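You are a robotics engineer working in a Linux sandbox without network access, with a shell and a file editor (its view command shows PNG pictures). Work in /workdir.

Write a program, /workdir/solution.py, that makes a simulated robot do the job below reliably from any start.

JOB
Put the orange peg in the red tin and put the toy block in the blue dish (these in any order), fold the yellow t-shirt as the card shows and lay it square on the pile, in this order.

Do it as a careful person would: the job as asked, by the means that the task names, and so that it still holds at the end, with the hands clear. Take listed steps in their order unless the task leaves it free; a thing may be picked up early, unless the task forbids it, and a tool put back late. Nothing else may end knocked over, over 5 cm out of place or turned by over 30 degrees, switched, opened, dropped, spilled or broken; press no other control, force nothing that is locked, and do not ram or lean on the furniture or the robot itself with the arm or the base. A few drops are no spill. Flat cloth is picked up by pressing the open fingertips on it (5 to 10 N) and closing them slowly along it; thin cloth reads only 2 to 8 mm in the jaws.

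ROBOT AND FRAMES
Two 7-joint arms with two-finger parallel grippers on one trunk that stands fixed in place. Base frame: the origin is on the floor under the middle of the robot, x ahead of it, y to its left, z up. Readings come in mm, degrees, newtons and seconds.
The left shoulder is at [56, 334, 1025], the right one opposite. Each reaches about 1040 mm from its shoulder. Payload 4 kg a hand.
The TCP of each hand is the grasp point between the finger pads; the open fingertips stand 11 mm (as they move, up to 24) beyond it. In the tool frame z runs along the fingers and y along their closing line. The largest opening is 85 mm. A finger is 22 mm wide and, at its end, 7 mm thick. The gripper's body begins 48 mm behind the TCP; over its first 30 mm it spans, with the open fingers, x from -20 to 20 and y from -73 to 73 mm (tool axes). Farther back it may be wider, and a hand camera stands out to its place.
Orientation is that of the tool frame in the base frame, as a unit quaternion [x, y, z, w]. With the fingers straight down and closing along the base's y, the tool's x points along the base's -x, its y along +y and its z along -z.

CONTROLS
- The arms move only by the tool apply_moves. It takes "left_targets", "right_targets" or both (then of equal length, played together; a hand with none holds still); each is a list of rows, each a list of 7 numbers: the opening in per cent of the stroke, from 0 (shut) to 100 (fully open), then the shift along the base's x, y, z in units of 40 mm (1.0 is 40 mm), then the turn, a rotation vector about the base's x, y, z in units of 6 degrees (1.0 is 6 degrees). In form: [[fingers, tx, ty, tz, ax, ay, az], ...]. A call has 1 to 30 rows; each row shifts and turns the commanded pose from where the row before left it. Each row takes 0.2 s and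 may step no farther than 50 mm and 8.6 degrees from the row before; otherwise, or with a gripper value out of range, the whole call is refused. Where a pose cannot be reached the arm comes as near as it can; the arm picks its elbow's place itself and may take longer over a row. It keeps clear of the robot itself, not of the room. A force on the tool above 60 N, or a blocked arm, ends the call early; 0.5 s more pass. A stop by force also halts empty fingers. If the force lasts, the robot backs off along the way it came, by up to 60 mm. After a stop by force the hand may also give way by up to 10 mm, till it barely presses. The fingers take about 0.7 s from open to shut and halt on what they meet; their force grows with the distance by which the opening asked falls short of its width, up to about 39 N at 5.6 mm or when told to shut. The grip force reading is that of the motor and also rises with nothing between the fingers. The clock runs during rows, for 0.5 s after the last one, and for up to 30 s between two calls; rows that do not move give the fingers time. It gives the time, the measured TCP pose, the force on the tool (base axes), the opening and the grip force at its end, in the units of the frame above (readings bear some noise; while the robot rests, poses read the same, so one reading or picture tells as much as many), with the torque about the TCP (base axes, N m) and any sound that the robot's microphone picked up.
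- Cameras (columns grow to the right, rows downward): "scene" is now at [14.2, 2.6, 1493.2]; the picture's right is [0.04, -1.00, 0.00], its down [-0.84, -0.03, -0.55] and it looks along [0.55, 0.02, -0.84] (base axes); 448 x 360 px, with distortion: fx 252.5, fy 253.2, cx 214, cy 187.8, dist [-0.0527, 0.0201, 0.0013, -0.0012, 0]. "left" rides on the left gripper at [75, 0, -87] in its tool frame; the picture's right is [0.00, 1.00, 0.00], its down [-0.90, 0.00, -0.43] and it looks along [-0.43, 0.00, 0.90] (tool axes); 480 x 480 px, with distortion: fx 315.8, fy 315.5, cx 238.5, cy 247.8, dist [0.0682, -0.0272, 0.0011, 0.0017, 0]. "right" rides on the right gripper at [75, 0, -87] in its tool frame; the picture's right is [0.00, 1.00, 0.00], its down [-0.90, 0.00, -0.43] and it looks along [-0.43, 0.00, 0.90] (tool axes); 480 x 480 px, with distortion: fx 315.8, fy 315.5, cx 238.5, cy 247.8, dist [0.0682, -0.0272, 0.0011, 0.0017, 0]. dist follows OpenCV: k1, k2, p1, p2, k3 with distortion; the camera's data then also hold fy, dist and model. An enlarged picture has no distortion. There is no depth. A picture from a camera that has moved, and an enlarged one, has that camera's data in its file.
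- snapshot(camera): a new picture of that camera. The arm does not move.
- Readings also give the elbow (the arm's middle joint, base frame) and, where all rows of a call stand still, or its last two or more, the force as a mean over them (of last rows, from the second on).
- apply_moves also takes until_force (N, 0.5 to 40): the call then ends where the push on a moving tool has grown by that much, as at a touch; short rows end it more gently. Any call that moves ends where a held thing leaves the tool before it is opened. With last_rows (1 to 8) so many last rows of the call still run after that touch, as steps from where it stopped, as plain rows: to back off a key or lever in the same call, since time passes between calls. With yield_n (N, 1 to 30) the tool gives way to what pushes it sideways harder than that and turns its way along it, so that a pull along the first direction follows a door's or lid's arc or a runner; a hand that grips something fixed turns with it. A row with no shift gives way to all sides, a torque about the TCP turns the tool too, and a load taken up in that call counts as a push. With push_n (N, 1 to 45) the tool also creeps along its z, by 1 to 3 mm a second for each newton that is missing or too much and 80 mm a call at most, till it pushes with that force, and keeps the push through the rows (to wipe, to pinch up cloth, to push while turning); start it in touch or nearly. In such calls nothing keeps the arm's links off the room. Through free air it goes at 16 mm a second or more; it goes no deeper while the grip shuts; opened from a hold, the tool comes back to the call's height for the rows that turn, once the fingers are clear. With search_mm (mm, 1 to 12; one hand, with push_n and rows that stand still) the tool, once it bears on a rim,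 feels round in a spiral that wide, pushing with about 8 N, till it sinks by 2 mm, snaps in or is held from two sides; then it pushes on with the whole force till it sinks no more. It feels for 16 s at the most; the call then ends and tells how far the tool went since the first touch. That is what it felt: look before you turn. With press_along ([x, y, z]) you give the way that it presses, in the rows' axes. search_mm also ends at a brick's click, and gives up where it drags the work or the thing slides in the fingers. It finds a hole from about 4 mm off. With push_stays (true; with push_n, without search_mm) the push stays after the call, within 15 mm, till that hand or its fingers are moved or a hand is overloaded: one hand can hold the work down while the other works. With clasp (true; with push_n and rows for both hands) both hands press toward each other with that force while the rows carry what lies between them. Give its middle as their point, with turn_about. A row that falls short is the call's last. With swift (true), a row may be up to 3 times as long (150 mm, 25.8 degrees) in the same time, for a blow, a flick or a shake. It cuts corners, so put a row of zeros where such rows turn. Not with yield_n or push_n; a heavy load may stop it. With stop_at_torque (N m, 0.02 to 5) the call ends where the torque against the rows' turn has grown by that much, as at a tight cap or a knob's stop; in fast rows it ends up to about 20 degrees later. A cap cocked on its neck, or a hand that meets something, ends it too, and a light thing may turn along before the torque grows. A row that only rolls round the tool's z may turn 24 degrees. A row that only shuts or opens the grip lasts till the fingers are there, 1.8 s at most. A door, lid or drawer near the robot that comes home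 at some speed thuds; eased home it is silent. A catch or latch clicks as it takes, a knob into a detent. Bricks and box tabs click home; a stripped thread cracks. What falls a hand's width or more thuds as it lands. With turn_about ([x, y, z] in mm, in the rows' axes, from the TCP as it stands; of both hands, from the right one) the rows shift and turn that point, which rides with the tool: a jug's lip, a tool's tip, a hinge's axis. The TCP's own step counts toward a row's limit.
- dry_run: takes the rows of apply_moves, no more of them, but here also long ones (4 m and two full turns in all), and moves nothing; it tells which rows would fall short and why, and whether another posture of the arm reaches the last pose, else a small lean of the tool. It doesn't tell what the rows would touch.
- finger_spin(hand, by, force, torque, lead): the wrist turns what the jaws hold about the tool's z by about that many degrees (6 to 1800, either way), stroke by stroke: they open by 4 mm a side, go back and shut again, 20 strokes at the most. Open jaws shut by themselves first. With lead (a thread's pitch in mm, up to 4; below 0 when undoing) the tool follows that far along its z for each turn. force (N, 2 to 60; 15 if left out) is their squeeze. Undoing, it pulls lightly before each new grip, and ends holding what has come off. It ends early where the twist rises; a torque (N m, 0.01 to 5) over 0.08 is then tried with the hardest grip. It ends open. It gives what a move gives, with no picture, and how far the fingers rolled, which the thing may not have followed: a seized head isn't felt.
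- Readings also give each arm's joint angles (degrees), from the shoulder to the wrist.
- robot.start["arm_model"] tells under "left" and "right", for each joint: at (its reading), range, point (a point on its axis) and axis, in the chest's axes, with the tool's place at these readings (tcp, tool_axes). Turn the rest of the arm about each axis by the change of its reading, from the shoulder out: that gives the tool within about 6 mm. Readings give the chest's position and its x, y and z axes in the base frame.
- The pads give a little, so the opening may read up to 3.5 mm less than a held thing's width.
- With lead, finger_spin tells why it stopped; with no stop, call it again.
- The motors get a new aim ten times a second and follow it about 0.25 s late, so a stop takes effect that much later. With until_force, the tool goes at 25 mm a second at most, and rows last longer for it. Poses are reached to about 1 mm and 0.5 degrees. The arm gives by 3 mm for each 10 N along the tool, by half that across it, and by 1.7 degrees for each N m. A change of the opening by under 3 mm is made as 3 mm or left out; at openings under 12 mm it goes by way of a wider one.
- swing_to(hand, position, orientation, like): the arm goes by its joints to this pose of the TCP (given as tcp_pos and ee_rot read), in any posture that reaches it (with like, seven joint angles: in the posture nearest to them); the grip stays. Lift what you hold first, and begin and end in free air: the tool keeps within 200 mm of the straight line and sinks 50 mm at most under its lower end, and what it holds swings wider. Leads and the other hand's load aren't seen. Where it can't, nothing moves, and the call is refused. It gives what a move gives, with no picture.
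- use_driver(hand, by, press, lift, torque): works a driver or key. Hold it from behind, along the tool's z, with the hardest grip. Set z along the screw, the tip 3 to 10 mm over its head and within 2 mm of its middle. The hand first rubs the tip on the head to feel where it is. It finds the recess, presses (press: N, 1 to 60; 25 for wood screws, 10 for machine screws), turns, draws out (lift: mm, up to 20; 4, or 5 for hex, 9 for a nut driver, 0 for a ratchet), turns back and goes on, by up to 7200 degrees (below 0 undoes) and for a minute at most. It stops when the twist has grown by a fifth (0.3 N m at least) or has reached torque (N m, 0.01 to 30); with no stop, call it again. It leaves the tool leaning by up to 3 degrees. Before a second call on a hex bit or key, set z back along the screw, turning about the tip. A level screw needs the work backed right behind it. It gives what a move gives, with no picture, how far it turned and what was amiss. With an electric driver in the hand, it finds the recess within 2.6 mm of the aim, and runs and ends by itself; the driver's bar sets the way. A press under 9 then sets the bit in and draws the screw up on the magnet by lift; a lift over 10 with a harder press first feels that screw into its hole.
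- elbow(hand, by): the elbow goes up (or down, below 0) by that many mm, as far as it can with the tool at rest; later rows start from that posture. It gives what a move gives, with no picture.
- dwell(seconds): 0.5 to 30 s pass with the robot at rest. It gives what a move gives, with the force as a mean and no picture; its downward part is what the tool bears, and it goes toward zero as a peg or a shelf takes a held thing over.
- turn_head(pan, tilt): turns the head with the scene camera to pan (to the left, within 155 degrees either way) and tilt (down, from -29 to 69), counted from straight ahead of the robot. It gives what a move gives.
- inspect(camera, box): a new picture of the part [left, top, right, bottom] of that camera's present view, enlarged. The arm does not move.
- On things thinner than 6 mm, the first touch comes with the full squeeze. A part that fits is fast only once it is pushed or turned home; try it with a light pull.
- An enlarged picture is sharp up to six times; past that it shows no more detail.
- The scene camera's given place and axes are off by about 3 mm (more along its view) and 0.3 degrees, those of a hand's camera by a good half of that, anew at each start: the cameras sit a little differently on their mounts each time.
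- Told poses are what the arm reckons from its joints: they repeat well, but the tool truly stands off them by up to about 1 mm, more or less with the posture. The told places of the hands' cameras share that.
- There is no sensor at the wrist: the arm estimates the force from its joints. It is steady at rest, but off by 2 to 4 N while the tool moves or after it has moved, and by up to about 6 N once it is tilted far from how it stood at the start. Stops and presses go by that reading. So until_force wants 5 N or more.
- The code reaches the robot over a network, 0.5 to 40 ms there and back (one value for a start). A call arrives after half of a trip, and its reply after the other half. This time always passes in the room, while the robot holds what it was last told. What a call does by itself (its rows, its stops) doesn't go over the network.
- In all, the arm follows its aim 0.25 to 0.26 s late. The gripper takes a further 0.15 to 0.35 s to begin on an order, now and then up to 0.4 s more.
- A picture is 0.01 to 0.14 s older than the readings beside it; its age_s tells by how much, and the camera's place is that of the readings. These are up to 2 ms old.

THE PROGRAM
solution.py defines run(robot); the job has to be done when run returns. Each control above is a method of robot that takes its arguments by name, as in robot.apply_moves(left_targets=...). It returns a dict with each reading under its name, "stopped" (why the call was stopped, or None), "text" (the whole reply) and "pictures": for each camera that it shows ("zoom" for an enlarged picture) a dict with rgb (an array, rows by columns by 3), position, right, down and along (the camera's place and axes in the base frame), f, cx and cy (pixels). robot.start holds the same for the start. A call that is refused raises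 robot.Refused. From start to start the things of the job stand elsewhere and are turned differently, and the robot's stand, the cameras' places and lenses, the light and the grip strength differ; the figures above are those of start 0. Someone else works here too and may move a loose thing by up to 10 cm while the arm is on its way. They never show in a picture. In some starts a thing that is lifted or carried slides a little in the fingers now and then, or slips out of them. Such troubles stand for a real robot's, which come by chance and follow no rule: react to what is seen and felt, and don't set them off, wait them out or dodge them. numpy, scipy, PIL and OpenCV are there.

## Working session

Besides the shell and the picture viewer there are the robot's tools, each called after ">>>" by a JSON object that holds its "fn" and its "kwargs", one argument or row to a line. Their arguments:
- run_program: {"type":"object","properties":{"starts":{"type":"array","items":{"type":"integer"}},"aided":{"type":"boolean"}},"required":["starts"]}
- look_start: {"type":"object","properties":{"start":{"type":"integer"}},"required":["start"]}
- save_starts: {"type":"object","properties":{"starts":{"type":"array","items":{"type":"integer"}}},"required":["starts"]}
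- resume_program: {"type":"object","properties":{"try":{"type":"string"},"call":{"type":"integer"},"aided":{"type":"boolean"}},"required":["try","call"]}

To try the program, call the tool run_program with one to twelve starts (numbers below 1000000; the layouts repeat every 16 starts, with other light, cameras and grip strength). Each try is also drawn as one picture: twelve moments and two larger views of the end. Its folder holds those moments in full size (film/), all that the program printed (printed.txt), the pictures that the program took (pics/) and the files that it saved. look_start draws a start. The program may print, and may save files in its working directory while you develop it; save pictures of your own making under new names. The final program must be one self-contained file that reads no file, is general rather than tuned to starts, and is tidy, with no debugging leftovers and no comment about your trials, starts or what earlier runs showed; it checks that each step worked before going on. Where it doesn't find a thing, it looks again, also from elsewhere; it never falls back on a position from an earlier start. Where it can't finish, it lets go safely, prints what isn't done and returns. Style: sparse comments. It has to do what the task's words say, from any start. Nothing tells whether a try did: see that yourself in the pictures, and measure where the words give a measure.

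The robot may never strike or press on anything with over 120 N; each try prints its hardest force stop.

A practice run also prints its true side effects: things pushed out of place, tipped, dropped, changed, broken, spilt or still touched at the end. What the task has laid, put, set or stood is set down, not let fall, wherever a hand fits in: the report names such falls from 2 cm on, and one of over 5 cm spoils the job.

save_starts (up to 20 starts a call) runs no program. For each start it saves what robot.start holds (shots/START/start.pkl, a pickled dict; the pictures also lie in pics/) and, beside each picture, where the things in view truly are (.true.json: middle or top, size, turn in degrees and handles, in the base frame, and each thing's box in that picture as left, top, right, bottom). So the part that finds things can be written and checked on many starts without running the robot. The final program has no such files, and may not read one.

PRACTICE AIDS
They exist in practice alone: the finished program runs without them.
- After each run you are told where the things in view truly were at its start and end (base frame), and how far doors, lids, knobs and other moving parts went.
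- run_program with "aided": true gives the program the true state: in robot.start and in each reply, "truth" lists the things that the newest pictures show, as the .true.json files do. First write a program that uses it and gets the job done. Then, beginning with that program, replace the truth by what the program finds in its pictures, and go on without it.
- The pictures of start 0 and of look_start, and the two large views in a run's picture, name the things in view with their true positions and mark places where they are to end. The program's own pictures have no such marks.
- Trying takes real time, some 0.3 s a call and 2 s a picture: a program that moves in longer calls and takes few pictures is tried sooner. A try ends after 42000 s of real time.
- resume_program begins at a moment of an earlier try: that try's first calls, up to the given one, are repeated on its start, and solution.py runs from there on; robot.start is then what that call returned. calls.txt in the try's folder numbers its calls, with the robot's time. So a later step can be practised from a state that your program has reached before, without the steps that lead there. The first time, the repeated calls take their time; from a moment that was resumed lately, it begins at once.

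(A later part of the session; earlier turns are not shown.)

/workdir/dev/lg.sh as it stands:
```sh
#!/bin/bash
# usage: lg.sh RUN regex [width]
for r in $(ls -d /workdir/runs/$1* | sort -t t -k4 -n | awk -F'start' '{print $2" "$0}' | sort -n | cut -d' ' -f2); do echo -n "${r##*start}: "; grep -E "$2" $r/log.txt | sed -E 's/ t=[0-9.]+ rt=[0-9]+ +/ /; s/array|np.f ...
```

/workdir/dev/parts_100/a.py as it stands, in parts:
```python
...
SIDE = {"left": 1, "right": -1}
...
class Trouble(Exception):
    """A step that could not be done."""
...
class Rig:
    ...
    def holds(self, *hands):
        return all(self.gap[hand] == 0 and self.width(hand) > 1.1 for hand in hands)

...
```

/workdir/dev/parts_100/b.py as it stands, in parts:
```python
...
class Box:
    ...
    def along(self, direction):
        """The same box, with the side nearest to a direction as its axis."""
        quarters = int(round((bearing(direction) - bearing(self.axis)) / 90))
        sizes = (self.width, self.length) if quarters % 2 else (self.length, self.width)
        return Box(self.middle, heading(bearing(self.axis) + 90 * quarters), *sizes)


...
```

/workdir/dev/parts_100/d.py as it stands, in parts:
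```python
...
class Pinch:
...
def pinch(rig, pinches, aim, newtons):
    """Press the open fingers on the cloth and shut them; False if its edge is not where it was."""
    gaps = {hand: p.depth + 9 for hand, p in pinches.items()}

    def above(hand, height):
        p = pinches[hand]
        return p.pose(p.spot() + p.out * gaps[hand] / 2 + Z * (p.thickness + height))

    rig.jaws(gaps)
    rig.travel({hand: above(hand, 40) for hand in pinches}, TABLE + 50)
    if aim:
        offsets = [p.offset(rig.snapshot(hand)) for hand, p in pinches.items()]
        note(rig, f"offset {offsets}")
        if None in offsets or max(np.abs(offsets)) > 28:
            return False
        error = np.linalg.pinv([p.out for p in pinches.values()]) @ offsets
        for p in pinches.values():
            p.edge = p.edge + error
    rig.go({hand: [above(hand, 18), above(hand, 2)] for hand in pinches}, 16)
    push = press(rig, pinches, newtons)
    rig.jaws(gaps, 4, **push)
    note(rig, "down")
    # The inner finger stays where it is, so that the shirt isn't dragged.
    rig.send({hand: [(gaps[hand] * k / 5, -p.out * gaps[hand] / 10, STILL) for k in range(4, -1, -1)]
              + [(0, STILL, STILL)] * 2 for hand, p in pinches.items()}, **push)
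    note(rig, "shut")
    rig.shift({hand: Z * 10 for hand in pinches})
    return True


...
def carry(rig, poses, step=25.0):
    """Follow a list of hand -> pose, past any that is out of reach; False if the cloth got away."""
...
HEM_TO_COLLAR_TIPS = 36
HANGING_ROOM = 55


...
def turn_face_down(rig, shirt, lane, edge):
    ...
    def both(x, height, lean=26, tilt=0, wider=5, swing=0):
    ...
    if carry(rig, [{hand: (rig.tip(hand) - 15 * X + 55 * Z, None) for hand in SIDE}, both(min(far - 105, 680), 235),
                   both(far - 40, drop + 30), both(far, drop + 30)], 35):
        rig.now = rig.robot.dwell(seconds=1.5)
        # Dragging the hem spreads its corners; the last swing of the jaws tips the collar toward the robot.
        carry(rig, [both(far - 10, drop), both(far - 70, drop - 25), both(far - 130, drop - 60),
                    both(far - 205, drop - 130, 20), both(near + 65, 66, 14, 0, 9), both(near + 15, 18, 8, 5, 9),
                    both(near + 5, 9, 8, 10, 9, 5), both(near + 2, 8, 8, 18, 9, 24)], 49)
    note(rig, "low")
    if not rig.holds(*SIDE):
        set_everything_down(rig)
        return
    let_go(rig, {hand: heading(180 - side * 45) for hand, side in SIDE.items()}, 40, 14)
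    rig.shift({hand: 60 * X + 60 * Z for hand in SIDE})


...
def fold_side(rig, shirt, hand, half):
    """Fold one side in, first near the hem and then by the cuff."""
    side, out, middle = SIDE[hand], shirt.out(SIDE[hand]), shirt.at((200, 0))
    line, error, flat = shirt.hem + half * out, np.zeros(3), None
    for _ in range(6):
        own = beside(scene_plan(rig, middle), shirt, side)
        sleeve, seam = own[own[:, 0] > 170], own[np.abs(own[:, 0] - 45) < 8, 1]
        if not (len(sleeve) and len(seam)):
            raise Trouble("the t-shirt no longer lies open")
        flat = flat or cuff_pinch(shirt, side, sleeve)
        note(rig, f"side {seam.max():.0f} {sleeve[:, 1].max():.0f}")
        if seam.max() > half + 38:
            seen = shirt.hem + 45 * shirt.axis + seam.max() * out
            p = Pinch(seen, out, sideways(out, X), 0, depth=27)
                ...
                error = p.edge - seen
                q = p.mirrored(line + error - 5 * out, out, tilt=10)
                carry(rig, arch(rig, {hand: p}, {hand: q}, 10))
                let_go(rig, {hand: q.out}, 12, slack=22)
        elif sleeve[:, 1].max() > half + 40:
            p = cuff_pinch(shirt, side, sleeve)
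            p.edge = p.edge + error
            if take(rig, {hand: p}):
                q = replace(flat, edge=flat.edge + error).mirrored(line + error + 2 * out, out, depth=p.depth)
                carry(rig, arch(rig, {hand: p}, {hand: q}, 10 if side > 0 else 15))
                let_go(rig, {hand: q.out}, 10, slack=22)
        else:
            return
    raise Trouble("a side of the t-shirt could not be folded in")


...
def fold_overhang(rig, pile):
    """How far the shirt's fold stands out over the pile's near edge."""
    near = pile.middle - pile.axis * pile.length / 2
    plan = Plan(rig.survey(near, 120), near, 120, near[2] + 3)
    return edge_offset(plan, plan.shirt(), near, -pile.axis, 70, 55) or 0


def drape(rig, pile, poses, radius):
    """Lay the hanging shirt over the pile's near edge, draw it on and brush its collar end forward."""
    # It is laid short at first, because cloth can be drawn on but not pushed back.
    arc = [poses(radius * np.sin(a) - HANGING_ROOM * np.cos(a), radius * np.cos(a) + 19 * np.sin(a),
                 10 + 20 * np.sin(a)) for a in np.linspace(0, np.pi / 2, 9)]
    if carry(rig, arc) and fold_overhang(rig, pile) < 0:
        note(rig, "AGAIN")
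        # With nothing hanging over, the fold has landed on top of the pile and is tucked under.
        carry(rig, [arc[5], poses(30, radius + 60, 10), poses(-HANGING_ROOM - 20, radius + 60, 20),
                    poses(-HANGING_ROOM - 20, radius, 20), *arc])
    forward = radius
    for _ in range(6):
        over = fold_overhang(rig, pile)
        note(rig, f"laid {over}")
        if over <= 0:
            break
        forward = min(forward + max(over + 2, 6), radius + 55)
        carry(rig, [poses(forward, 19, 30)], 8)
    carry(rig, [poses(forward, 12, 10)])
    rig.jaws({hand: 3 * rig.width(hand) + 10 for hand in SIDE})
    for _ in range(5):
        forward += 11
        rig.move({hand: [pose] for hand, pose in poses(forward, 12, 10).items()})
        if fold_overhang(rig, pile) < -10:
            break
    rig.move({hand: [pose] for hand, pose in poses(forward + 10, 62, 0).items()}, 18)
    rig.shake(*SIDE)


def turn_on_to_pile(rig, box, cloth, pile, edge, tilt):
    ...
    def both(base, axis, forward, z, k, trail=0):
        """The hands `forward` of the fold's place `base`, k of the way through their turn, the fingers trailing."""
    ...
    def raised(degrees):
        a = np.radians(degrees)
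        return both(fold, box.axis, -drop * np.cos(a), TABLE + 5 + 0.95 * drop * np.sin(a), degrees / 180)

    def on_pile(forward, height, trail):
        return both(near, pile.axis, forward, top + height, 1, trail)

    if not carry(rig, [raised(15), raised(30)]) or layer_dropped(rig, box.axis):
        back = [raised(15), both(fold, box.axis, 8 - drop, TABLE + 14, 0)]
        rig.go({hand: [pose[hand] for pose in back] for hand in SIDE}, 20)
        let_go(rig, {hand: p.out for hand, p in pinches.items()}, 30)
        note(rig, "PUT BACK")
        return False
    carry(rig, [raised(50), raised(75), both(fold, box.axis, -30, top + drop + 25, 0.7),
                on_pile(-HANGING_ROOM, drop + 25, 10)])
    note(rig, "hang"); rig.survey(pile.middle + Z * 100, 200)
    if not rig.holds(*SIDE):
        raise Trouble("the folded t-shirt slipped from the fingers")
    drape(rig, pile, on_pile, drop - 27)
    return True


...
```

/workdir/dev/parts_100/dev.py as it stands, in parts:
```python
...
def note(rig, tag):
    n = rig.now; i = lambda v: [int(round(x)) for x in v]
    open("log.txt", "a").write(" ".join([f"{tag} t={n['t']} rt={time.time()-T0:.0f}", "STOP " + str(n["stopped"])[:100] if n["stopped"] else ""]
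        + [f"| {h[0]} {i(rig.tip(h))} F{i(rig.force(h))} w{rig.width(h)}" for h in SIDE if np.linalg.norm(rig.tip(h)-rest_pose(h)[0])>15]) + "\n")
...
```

View /tmp/a.png

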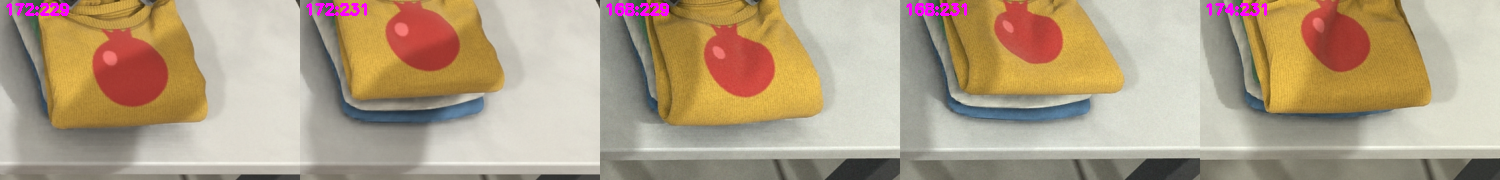

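```bash
cd /workdir && python3 - <<'E'
s=open('parts/d.py').read()
a=s.index('def drape('); b=s.index('    for _ in range(6):\n        over = fold_overhang')
s=s[:a]+'''def drape(rig, pile, poses, length):
    """Lay the hanging shirt over the pile's near edge, draw it on and brush its collar end forward."""
    def arc(room, length):
        # It is laid a little short: cloth can't be pushed back, and a long overhang drags the pile along.
        angles, radii = np.radians([0, 18, 34, 47, 62, 73, 82]), length - np.array([32, 30, 20, 15, 14, 14, 14])
        return [poses(-room, length + 25, 10), poses(-room, length - 30, 10),
                *(poses(r * np.sin(a), r * np.cos(a), 10 + 20 * np.sin(a)) for a, r in zip(angles, radii))]

    if carry(rig, arc(55, length)) and fold_overhang(rig, pile) < -8:
        note(rig, "AGAIN")
        # The fold has landed on top of the pile, where it gets tucked under.
        length -= 6
        carry(rig, [poses(0.65 * length, 0.65 * length, 20), poses(30, length + 30, 10), *arc(80, length)])
    if not rig.holds(*SIDE):
        raise Trouble("the folded t-shirt slipped from the fingers")
    forward = length - 15
'''+s[b:]
for old,new in (('radius + 55)','length + 28)'),
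 ('''    carry(rig, [raised(50), raised(75), both(fold, box.axis, -30, top + drop + 25, 0.7),
                on_pile(-HANGING_ROOM, drop + 25, 10)])
    if not rig.holds(*SIDE):
        raise Trouble("the folded t-shirt slipped from the fingers")
    drape(rig, pile, on_pile, drop - 27)
''','''    hanging = FOLDED_LENGTH - (box.length - drop)
    if not carry(rig, [raised(50), raised(75), both(fold, box.axis, -30, top + hanging + 25, 0.7),
                       on_pile(-55, hanging + 25, 10)]):
        raise Trouble("the folded t-shirt slipped from the fingers")
    drape(rig, pile, on_pile, hanging)
'''),('HANGING_ROOM = 55\n','FOLDED_LENGTH = 208\nCUFF_SLACK = 8\n'),('line + error + 2 * out','line + error + CUFF_SLACK * out'),
 ('''    if not rig.holds(*SIDE):
        raise Trouble("the folded t-shirt slipped from the fingers")
    forward = length - 15''','    forward = length - 15')):
    assert s.count(old)==1,old; s=s.replace(old,new)
open('parts/d.py','w').write(s)
E
dev/mk.sh '[dict(CUFF_SLACK=7), dict(CUFF_SLACK=11)]'
```

```text
1311 solution.pyTraceback (most recent call last):
  File "<stdin>", line 35, in <module>
AssertionError:     carry(rig, [raised(50), raised(75), both(fold, box.axis, -30, top + drop + 25, 0.7),
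                on_pile(-HANGING_ROOM, drop + 25, 10)])
    if not rig.holds(*SIDE):
        raise Trouble("the folded t-shirt slipped from the fingers")
    drape(rig, pile, on_pile, drop - 27)
```

>>> {"fn": "run_program", "kwargs": {
  "starts": [165,171,173,169,172,168,142,166]
}}

```text
start 165: the program ran to its end; ended at 416 s after 245 calls; force stops 0; side effects: none; picture: runs/102_start165/film.png
truly, at the start (base frame, mm): orange peg middle [545.0, 478.0, 748.0], turned -103.0 degrees; red tin top [655.0, 385.0, 744.0], turned -90.0 degrees; toy block middle [713.0, -223.0, 756.0], turned 2.0 degrees; blue dish top [695.0, -370.0, 744.0], turned -90.0 degrees; yellow t-shirt middle [629.0, 51.0, 742.0], its own corners (two of the hem, then the upper outer ends) [[437.0, 217.0, 742.0], [412.0, -83.0, 742.0], [711.0, -187.0, 743.0], [748.0, 272.0, 743.0]], the middle of its top edge [808.0, 36.0, 742.0], 100% lying open; folded green t-shirt middle [530.0, -330.0, 791.0], turned -90.0 degrees; folded cream t-shirt middle [532.0, -325.0, 770.0], turned -89.0 degrees; folded blue t-shirt middle [527.0, -331.0, 750.0], turned -91.0 degrees; red tin middle [655.0, 385.0, 760.0], turned -90.0 degrees
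truly, at the end (base frame, mm): orange peg middle [660.0, 383.0, 752.0], turned -180.0 degrees; red tin top [655.0, 385.0, 744.0], turned -90.0 degrees; toy block middle [695.0, -371.0, 760.0], turned -3.0 degrees; blue dish top [695.0, -370.0, 744.0], turned -90.0 degrees; yellow t-shirt middle [519.0, -323.0, 814.0], its own corners (two of the hem, then the upper outer ends) [[615.0, -315.0, 811.0], [599.0, -364.0, 810.0], [535.0, -270.0, 810.0], [524.0, -364.0, 813.0]], the middle of its top edge [612.0, -316.0, 814.0], 26% lying open; folded green t-shirt middle [531.0, -330.0, 791.0], turned -90.0 degrees; folded cream t-shirt middle [532.0, -325.0, 770.0], turned -89.0 degrees; folded blue t-shirt middle [527.0, -331.0, 750.0], turned -91.0 degrees; red tin middle [655.0, 385.0, 760.0], turned -90.0 degrees; blue dish middle [695.0, -370.0, 750.0], turned -90.0 degrees

start 171: the program ran to its end; ended at 355 s after 224 calls; force stops 0; side effects: none; picture: runs/102_start171/film.png
truly, at the start (base frame, mm): orange peg middle [473.0, 322.0, 748.0], turned -24.0 degrees; red tin top [655.0, 385.0, 744.0], turned -90.0 degrees; toy block middle [561.0, -155.0, 756.0], turned -71.0 degrees; blue dish top [770.0, -289.0, 744.0], turned 100.0 degrees; yellow t-shirt middle [625.0, 40.0, 742.0], its own corners (two of the hem, then the upper outer ends) [[420.0, 191.0, 742.0], [420.0, -111.0, 743.0], [726.0, -190.0, 743.0], [726.0, 270.0, 743.0]], the middle of its top edge [805.0, 40.0, 742.0], 100% lying open; red tin middle [655.0, 385.0, 760.0], turned -90.0 degrees; folded green t-shirt middle [530.0, -330.0, 791.0], turned -90.0 degrees; folded cream t-shirt middle [532.0, -325.0, 770.0], turned -89.0 degrees; folded blue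 t-shirt middle [527.0, -331.0, 750.0], turned -91.0 degrees; blue dish middle [770.0, -289.0, 750.0], turned 100.0 degrees
truly, at the end (base frame, mm): orange peg middle [657.0, 384.0, 752.0], turned 9.0 degrees; red tin top [655.0, 385.0, 744.0], turned -90.0 degrees; toy block middle [769.0, -291.0, 760.0], turned -87.0 degrees; blue dish top [770.0, -289.0, 744.0], turned 100.0 degrees; yellow t-shirt middle [521.0, -331.0, 813.0], its own corners (two of the hem, then the upper outer ends) [[606.0, -299.0, 811.0], [602.0, -374.0, 810.0], [526.0, -287.0, 811.0], [521.0, -360.0, 811.0]], the middle of its top edge [621.0, -331.0, 803.0], 28% lying open; folded green t-shirt middle [531.0, -330.0, 791.0], turned -90.0 degrees; folded cream t-shirt middle [532.0, -325.0, 770.0], turned -89.0 degrees; folded blue t-shirt middle [527.0, -331.0, 750.0], turned -91.0 degrees; red tin middle [655.0, 385.0, 760.0], turned -90.0 degrees

start 173: the program ran to its end; ended at 405 s after 246 calls; force stops 0; side effects: none; picture: runs/102_start173/film.png
truly, at the start (base frame, mm): orange peg middle [599.0, 328.0, 748.0], turned 24.0 degrees; red tin top [568.0, 482.0, 744.0], turned -106.0 degrees; toy block middle [725.0, -206.0, 756.0], turned 108.0 degrees; blue dish top [695.0, -320.0, 744.0], turned -90.0 degrees; yellow t-shirt middle [625.0, 90.0, 742.0], its own corners (two of the hem, then the upper outer ends) [[420.0, 241.0, 742.0], [420.0, -61.0, 743.0], [726.0, -140.0, 743.0], [726.0, 320.0, 743.0]], the middle of its top edge [805.0, 90.0, 742.0], 100% lying open; red tin middle [568.0, 482.0, 760.0], turned -106.0 degrees; folded green t-shirt middle [530.0, -280.0, 791.0], turned -90.0 degrees; folded cream t-shirt middle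 [532.0, -275.0, 770.0], turned -89.0 degrees; folded blue t-shirt middle [527.0, -281.0, 750.0], turned -91.0 degrees
truly, at the end (base frame, mm): orange peg middle [568.0, 482.0, 752.0], turned 19.0 degrees; red tin top [568.0, 482.0, 744.0], turned -106.0 degrees; toy block middle [696.0, -320.0, 760.0], turned -179.0 degrees; blue dish top [695.0, -320.0, 744.0], turned -90.0 degrees; yellow t-shirt middle [524.0, -291.0, 813.0], its own corners (two of the hem, then the upper outer ends) [[596.0, -235.0, 810.0], [614.0, -336.0, 809.0], [534.0, -242.0, 811.0], [541.0, -330.0, 815.0]], the middle of its top edge [625.0, -298.0, 803.0], 28% lying open; red tin middle [568.0, 482.0, 760.0], turned -106.0 degrees; folded green t-shirt middle [531.0, -280.0, 791.0], turned -90.0 degrees; folded cream t-shirt middle [532.0, -275.0, 770.0], turned -89.0 degrees; folded blue t-shirt middle [527.0, -281.0, 750.0], turned -91.0 degrees; blue dish middle [695.0, -320.0, 750.0], turned -90.0 degrees

start 169: the program ran to its end; ended at 365 s after 224 calls; force stops 0; side effects: none; picture: runs/102_start169/film.png
truly, at the start (base frame, mm): orange peg middle [451.0, 206.0, 748.0], turned -103.0 degrees; red tin top [655.0, 285.0, 744.0], turned -90.0 degrees; toy block middle [728.0, -354.0, 756.0], turned 131.0 degrees; blue dish top [695.0, -470.0, 744.0], turned -90.0 degrees; yellow t-shirt middle [626.0, -39.0, 742.0], its own corners (two of the hem, then the upper outer ends) [[418.0, 107.0, 742.0], [424.0, -194.0, 742.0], [732.0, -267.0, 743.0], [722.0, 193.0, 743.0]], the middle of its top edge [806.0, -35.0, 742.0], 100% lying open; folded green t-shirt middle [530.0, -430.0, 791.0], turned -90.0 degrees; folded cream t-shirt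 middle [532.0, -425.0, 770.0], turned -89.0 degrees; folded blue t-shirt middle [527.0, -431.0, 750.0], turned -91.0 degrees; red tin middle [655.0, 285.0, 760.0], turned -90.0 degrees; blue dish middle [695.0, -470.0, 750.0], turned -90.0 degrees
truly, at the end (base frame, mm): orange peg middle [658.0, 283.0, 752.0], turned 176.0 degrees; red tin top [655.0, 285.0, 744.0], turned -90.0 degrees; toy block middle [695.0, -470.0, 760.0], turned 78.0 degrees; blue dish top [695.0, -470.0, 744.0], turned -90.0 degrees; yellow t-shirt middle [517.0, -428.0, 815.0], its own corners (two of the hem, then the upper outer ends) [[597.0, -416.0, 815.0], [588.0, -467.0, 811.0], [532.0, -393.0, 810.0], [528.0, -484.0, 814.0]], the middle of its top edge [605.0, -439.0, 816.0], 24% lying open; folded green t-shirt middle [531.0, -430.0, 791.0], turned -90.0 degrees; folded cream t-shirt middle [532.0, -425.0, 770.0], turned -89.0 degrees; folded blue t-shirt middle [527.0, -431.0, 750.0], turned -91.0 degrees; blue dish middle [695.0, -470.0, 750.0], turned -90.0 degrees; red tin middle [655.0, 285.0, 760.0], turned -90.0 degrees

start 172: the program ran to its end; ended at 362 s after 224 calls; force stops 0; side effects: none; picture: runs/102_start172/film.png
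truly, at the start (base frame, mm): orange peg middle [522.0, 347.0, 748.0], turned -69.0 degrees; red tin top [655.0, 385.0, 744.0], turned -90.0 degrees; toy block middle [722.0, -219.0, 756.0], turned 92.0 degrees; blue dish top [744.0, -325.0, 744.0], turned -180.0 degrees; yellow t-shirt middle [624.0, 67.0, 742.0], its own corners (two of the hem, then the upper outer ends) [[416.0, 213.0, 742.0], [422.0, -88.0, 742.0], [730.0, -161.0, 743.0], [720.0, 299.0, 743.0]], the middle of its top edge [804.0, 71.0, 742.0], 100% lying open; folded green t-shirt middle [546.0, -338.0, 791.0], turned -86.0 degrees; folded cream t-shirt middle [546.0, -330.0, 770.0], turned -85.0 degrees; folded blue t-shirt middle [542.0, -338.0, 750.0], turned -87.0 degrees; red tin middle [655.0, 385.0, 760.0], turned -90.0 degrees; blue dish middle [744.0, -325.0, 750.0], turned -180.0 degrees
truly, at the end (base frame, mm): orange peg middle [657.0, 382.0, 752.0], turned 2.0 degrees; red tin top [655.0, 385.0, 744.0], turned -90.0 degrees; toy block middle [743.0, -323.0, 760.0], turned 1.0 degrees; blue dish top [744.0, -325.0, 744.0], turned -180.0 degrees; yellow t-shirt middle [533.0, -343.0, 813.0], its own corners (two of the hem, then the upper outer ends) [[623.0, -300.0, 811.0], [617.0, -351.0, 815.0], [540.0, -284.0, 811.0], [542.0, -389.0, 814.0]], the middle of its top edge [623.0, -333.0, 813.0], 26% lying open; folded green t-shirt middle [552.0, -338.0, 791.0], turned -86.0 degrees; folded cream t-shirt middle [547.0, -330.0, 770.0], turned -85.0 degrees; folded blue t-shirt middle [542.0, -338.0, 750.0], turned -87.0 degrees; red tin middle [655.0, 385.0, 760.0], turned -90.0 degrees

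start 168: the program ran to its end; ended at 366 s after 224 calls; force stops 0; side effects: none; picture: runs/102_start168/film.png
truly, at the start (base frame, mm): orange peg middle [476.0, 276.0, 748.0], turned -175.0 degrees; red tin top [655.0, 335.0, 744.0], turned -90.0 degrees; toy block middle [749.0, -312.0, 756.0], turned 1.0 degrees; blue dish top [695.0, -420.0, 744.0], turned -90.0 degrees; yellow t-shirt middle [625.0, -10.0, 742.0], its own corners (two of the hem, then the upper outer ends) [[420.0, 141.0, 742.0], [420.0, -161.0, 743.0], [726.0, -240.0, 743.0], [726.0, 220.0, 743.0]], the middle of its top edge [805.0, -10.0, 742.0], 100% lying open; folded green t-shirt middle [530.0, -380.0, 791.0], turned -90.0 degrees; folded cream t-shirt middle [532.0, -375.0, 770.0], turned -89.0 degrees; folded blue t-shirt middle [527.0, -381.0, 750.0], turned -91.0 degrees; blue dish middle [695.0, -420.0, 750.0], turned -90.0 degrees; red tin middle [655.0, 335.0, 760.0], turned -90.0 degrees
truly, at the end (base frame, mm): orange peg middle [659.0, 333.0, 752.0], turned -176.0 degrees; red tin top [655.0, 335.0, 744.0], turned -90.0 degrees; toy block middle [694.0, -419.0, 760.0], turned 83.0 degrees; blue dish top [695.0, -420.0, 744.0], turned -90.0 degrees; yellow t-shirt middle [518.0, -383.0, 813.0], its own corners (two of the hem, then the upper outer ends) [[612.0, -350.0, 811.0], [589.0, -409.0, 809.0], [525.0, -344.0, 810.0], [523.0, -433.0, 815.0]], the middle of its top edge [605.0, -384.0, 807.0], 27% lying open; folded green t-shirt middle [531.0, -380.0, 791.0], turned -90.0 degrees; folded cream t-shirt middle [532.0, -375.0, 770.0], turned -89.0 degrees; folded blue t-shirt middle [527.0, -381.0, 750.0], turned -91.0 degrees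; blue dish middle [695.0, -420.0, 750.0], turned -90.0 degrees; red tin middle [655.0, 335.0, 760.0], turned -90.0 degrees

start 142: the program ran to its end; ended at 369 s after 226 calls; force stops 0; side effects: none; picture: runs/102_start142/film.png
truly, at the start (base frame, mm): orange peg middle [550.0, 394.0, 748.0], turned -68.0 degrees; red tin top [655.0, 435.0, 744.0], turned -90.0 degrees; toy block middle [727.0, -188.0, 756.0], turned 77.0 degrees; blue dish top [695.0, -320.0, 744.0], turned -90.0 degrees; yellow t-shirt middle [622.0, 119.0, 742.0], its own corners (two of the hem, then the upper outer ends) [[415.0, 267.0, 742.0], [419.0, -34.0, 742.0], [726.0, -110.0, 743.0], [720.0, 350.0, 743.0]], the middle of its top edge [802.0, 121.0, 742.0], 100% lying open; folded green t-shirt middle [530.0, -280.0, 791.0], turned -90.0 degrees; folded cream t-shirt middle [532.0, -275.0, 770.0], turned -89.0 degrees; folded blue t-shirt middle [527.0, -281.0, 750.0], turned -91.0 degrees; red tin middle [655.0, 435.0, 760.0], turned -90.0 degrees; blue dish middle [695.0, -320.0, 750.0], turned -90.0 degrees
truly, at the end (base frame, mm): orange peg middle [654.0, 432.0, 752.0], turned 9.0 degrees; red tin top [655.0, 435.0, 744.0], turned -90.0 degrees; toy block middle [694.0, -318.0, 760.0], turned 91.0 degrees; blue dish top [695.0, -320.0, 744.0], turned -90.0 degrees; yellow t-shirt middle [524.0, -281.0, 813.0], its own corners (two of the hem, then the upper outer ends) [[612.0, -263.0, 811.0], [611.0, -304.0, 811.0], [532.0, -225.0, 810.0], [528.0, -337.0, 814.0]], the middle of its top edge [619.0, -274.0, 815.0], 27% lying open; red tin middle [655.0, 435.0, 760.0], turned -90.0 degrees; folded green t-shirt middle [539.0, -279.0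, 791.0], turned -90.0 degrees; folded cream t-shirt middle [532.0, -275.0, 770.0], turned -89.0 degrees; folded blue t-shirt middle [527.0, -281.0, 750.0], turned -91.0 degrees; blue dish middle [695.0, -320.0, 750.0], turned -90.0 degrees

start 166: the program ran to its end; ended at 382 s after 231 calls; force stops 0; side effects: none; picture: runs/102_start166/film.png
truly, at the start (base frame, mm): orange peg middle [560.0, 444.0, 748.0], turned 9.0 degrees; red tin top [655.0, 335.0, 744.0], turned -90.0 degrees; toy block middle [776.0, -267.0, 756.0], turned 148.0 degrees; blue dish top [695.0, -420.0, 744.0], turned -90.0 degrees; yellow t-shirt middle [625.0, -10.0, 742.0], its own corners (two of the hem, then the upper outer ends) [[420.0, 141.0, 742.0], [420.0, -161.0, 743.0], [726.0, -240.0, 743.0], [726.0, 220.0, 743.0]], the middle of its top edge [805.0, -10.0, 742.0], 100% lying open; folded green t-shirt middle [530.0, -380.0, 791.0], turned -90.0 degrees; folded cream t-shirt middle [532.0, -375.0, 770.0], turned -89.0 degrees; folded blue t-shirt middle [527.0, -381.0, 750.0], turned -91.0 degrees; red tin middle [655.0, 335.0, 760.0], turned -90.0 degrees; blue dish middle [695.0, -420.0, 750.0], turned -90.0 degrees
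truly, at the end (base frame, mm): orange peg middle [657.0, 331.0, 752.0], turned 1.0 degrees; red tin top [655.0, 335.0, 744.0], turned -90.0 degrees; toy block middle [694.0, -421.0, 760.0], turned 172.0 degrees; blue dish top [695.0, -420.0, 744.0], turned -90.0 degrees; yellow t-shirt middle [522.0, -367.0, 814.0], its own corners (two of the hem, then the upper outer ends) [[607.0, -364.0, 810.0], [599.0, -424.0, 815.0], [541.0, -330.0, 809.0], [544.0, -413.0, 823.0]], the middle of its top edge [614.0, -369.0, 813.0], 25% lying open; folded green t-shirt middle [531.0, -380.0, 791.0], turned -90.0 degrees; folded cream t-shirt middle [532.0, -375.0, 770.0], turned -89.0 degrees; folded blue t-shirt middle [527.0, -381.0, 750.0], turned -91.0 degrees; blue dish middle [695.0, -420.0, 750.0], turned -90.0 degrees; red tin middle [655.0, 335.0, 760.0], turned -90.0 degrees
```

```bash
cd /workdir && cp dev/final_100.py solution.py; cat runs/102*/printed.txt; dev/lg.sh 102 'variant|laid|AGAIN|PUT|TUCK|!!|MISS' 200 x; python3 dev/widths.py 102; python3 dev/fin2.py 102; python3 dev/four.py 102; python3 -c "
import cv2; a=cv2.imread('/tmp/a.png'); cv2.imwrite('/tmp/a.png',cv2.resize(a,None,fx=.8,fy=.8,interpolation=cv2.INTER_AREA))"
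```

```text
142: variant 1 ;laid 33.5 ;laid -5.5 ;
165: variant 0 ;laid 22.5 ;laid -3.5 ;
166: variant 0 ;laid 30.5 ;laid -5.5 ;
168: variant 1 ;laid 31.5 ;laid -3.5 ;
169: variant 0 ;laid 3.5 ;laid -1.5 ;
171: variant 1 ;laid 18.5 ;laid -3.5 ;
172: variant 1 ;laid 28.5 ;laid -2.5 ;
173: variant 0 ;TUCK 9 at 228 ;laid 32.5 ;laid -4.5 ;
142: 145 151 158 156 > 145 148 152 155, 195; 165: 154 155 162 160 > 155 154 159 157, 210; 166: 167 171 164 146 > 161 170 158 142, 206; 168: 158 159 164 159 > 156 157 161 156, 199; 169: 160 165 163 159 > 158 164 158 155, 215; 171: 155 159 163 159 > 154 160 164 159, 211; 172: 138 150 160 154 > 133 150 158 153, 204; 173: 151 169 180 169 > 156 163 174 167, 214
[154. 160. 165. 158. 152. 159. 161. 156. 207.]
[8. 7. 6. 6. 8. 7. 6. 7. 7.]
142 near/far/right/left [-10   0  -3  -6] 189 x 171 turn 0 fill 0.91
165 near/far/right/left [ 2 -2 -4  9] 192 x 179 turn -4 fill 0.92
166 near/far/right/left [ -4   0 -10   6] 195 x 176 turn 0 fill 0.90
168 near/far/right/left [-2 -6  8 -4] 187 x 179 turn -4 fill 0.90
169 near/far/right/left [ 0 -8 -5  7] 187 x 178 turn -3 fill 0.90
171 near/far/right/left [-4  4  4 -3] 198 x 180 turn 0 fill 0.92
172 near/far/right/left [  1 -11   0 -11] 188 x 168 turn 1 fill 0.93
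173 near/far/right/left [-4  0  9 -8] 195 x 181 turn 0 fill 0.91
```

View /tmp/a.png

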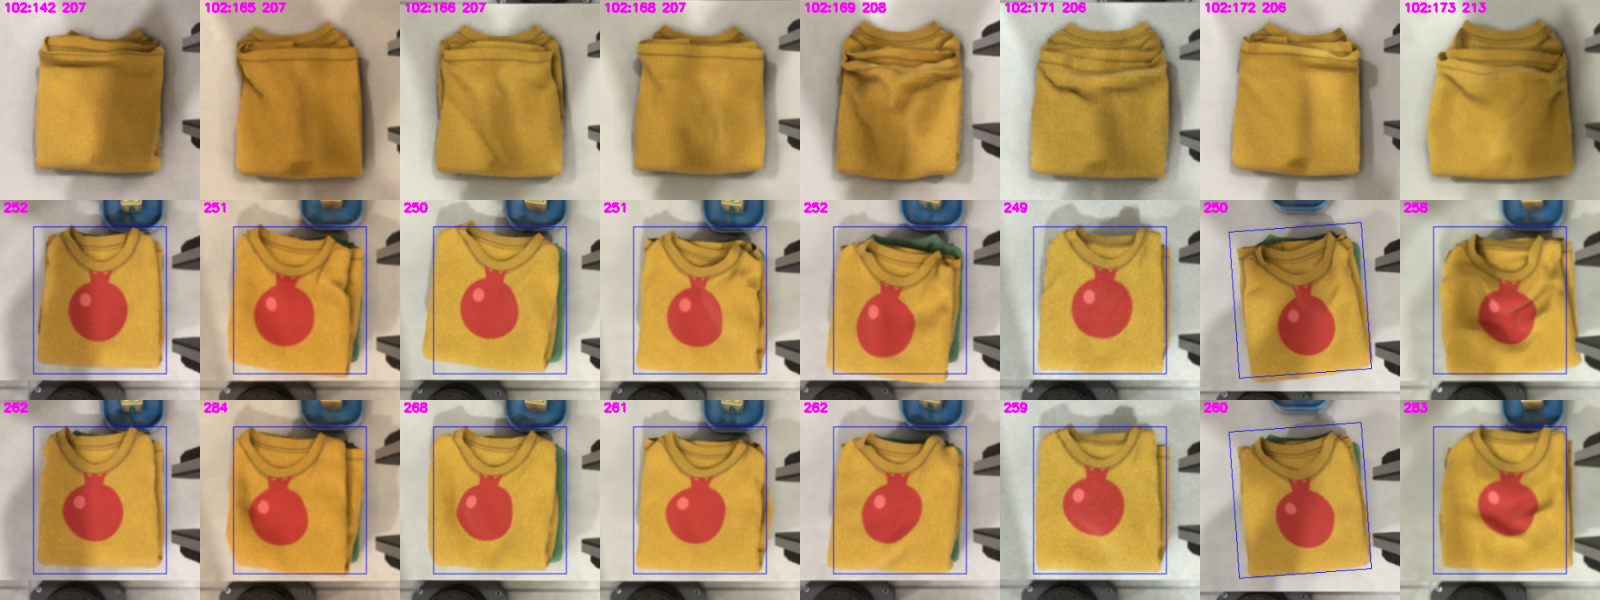

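```bash
cd /workdir && python3 - <<'E'
s=open('parts/d.py').read()
a=s.index('def drape('); b=s.index('    for _ in range(6):\n        over = fold_overhang')
s=s[:a]+'''def drape(rig, pile, poses, length):
    """Lay the hanging shirt over the pile's near edge, draw it on and brush its collar end forward."""
    def arc(room):
        # It is laid only a little short: cloth can't be pushed back, and a long overhang drags the pile along.
        angles, radii = np.radians([0, 18, 34, 47, 62, 73, 82]), length - np.array([32, 30, 22, 17, 16, 16, 16])
        return [poses(-room, length + 25, 10), poses(-room, length - 30, 10),
                *(poses(r * np.sin(a), r * np.cos(a), 10 + 20 * np.sin(a)) for a, r in zip(angles, radii))]

    if carry(rig, arc(HANGING_ROOM)) and fold_overhang(rig, pile) < -8:
        note(rig, "AGAIN")
        # The fold has landed on top of the pile, where it gets tucked under.
        length -= 8
        carry(rig, [poses(0.65 * length, 0.65 * length, 20), poses(30, length + 33, 10), *arc(HANGING_ROOM + 25)])
    forward = length - 17
'''+s[b:]
a=s.index('    carry(rig, [raised(50)'); b=s.index('    return True\n',a)
s=s[:a]+'''    hanging = FOLDED_LENGTH - (box.length - drop)
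    if not carry(rig, [raised(50), raised(75), both(fold, box.axis, -30, top + hanging + 25, 0.7),
                       on_pile(-HANGING_ROOM, hanging + 25, 10)]):
        raise Trouble("the folded t-shirt slipped from the fingers")
    drape(rig, pile, on_pile, hanging)
'''+s[b:]
for old,new in (('radius + 55)','length + 28)'),('HANGING_ROOM = 55\n','FOLDED_LENGTH = 208\nHANGING_ROOM = 55\nCUFF_SLACK = 8\n'),('line + error + 2 * out','line + error + CUFF_SLACK * out')):
    assert s.count(old)==1,old; s=s.replace(old,new)
open('parts/d.py','w').write(s); print("applied")
E
dev/mk.sh '[dict(CUFF_SLACK=7), dict(CUFF_SLACK=11)]'; grep -n "CUFF_SLACK\|FOLDED_LENGTH" solution.py | cut -c1-130; python3 dev/tidy.py
```

```text
applied
1315 solution.py
822:FOLDED_LENGTH = 208
824:CUFF_SLACK = 8
969:                q = replace(flat, edge=flat.edge + error).mirrored(line + error + CUFF_SLACK * out, out, depth=p.depth)
1147:    hanging = FOLDED_LENGTH - (box.length - drop)
1315:VARIANTS = [dict(CUFF_SLACK=7), dict(CUFF_SLACK=11)]
long [1304, 1305, 1312]
undefined set() unused {'ARMPIT', '__init__', 'NECK', 'HEM_CORNER', 'peek'}
['note(', 'note(', 'note(', 'note(', 'note(', 'note(', 'note(', 'note(', 'note(', 'note(', 'note(', 'note(', 'note(', 'note(', 'note(', 'note(', 'note(', 'note(', 'note(', 'note(', 'note(', 'note(', 'note(', 'note(', 'note(', 'note(', 'note(', 'note(', 'VARIANT', 'VARIANT', 'open(', 'note(', 'open(', 'note(', 'VARIANT']
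```

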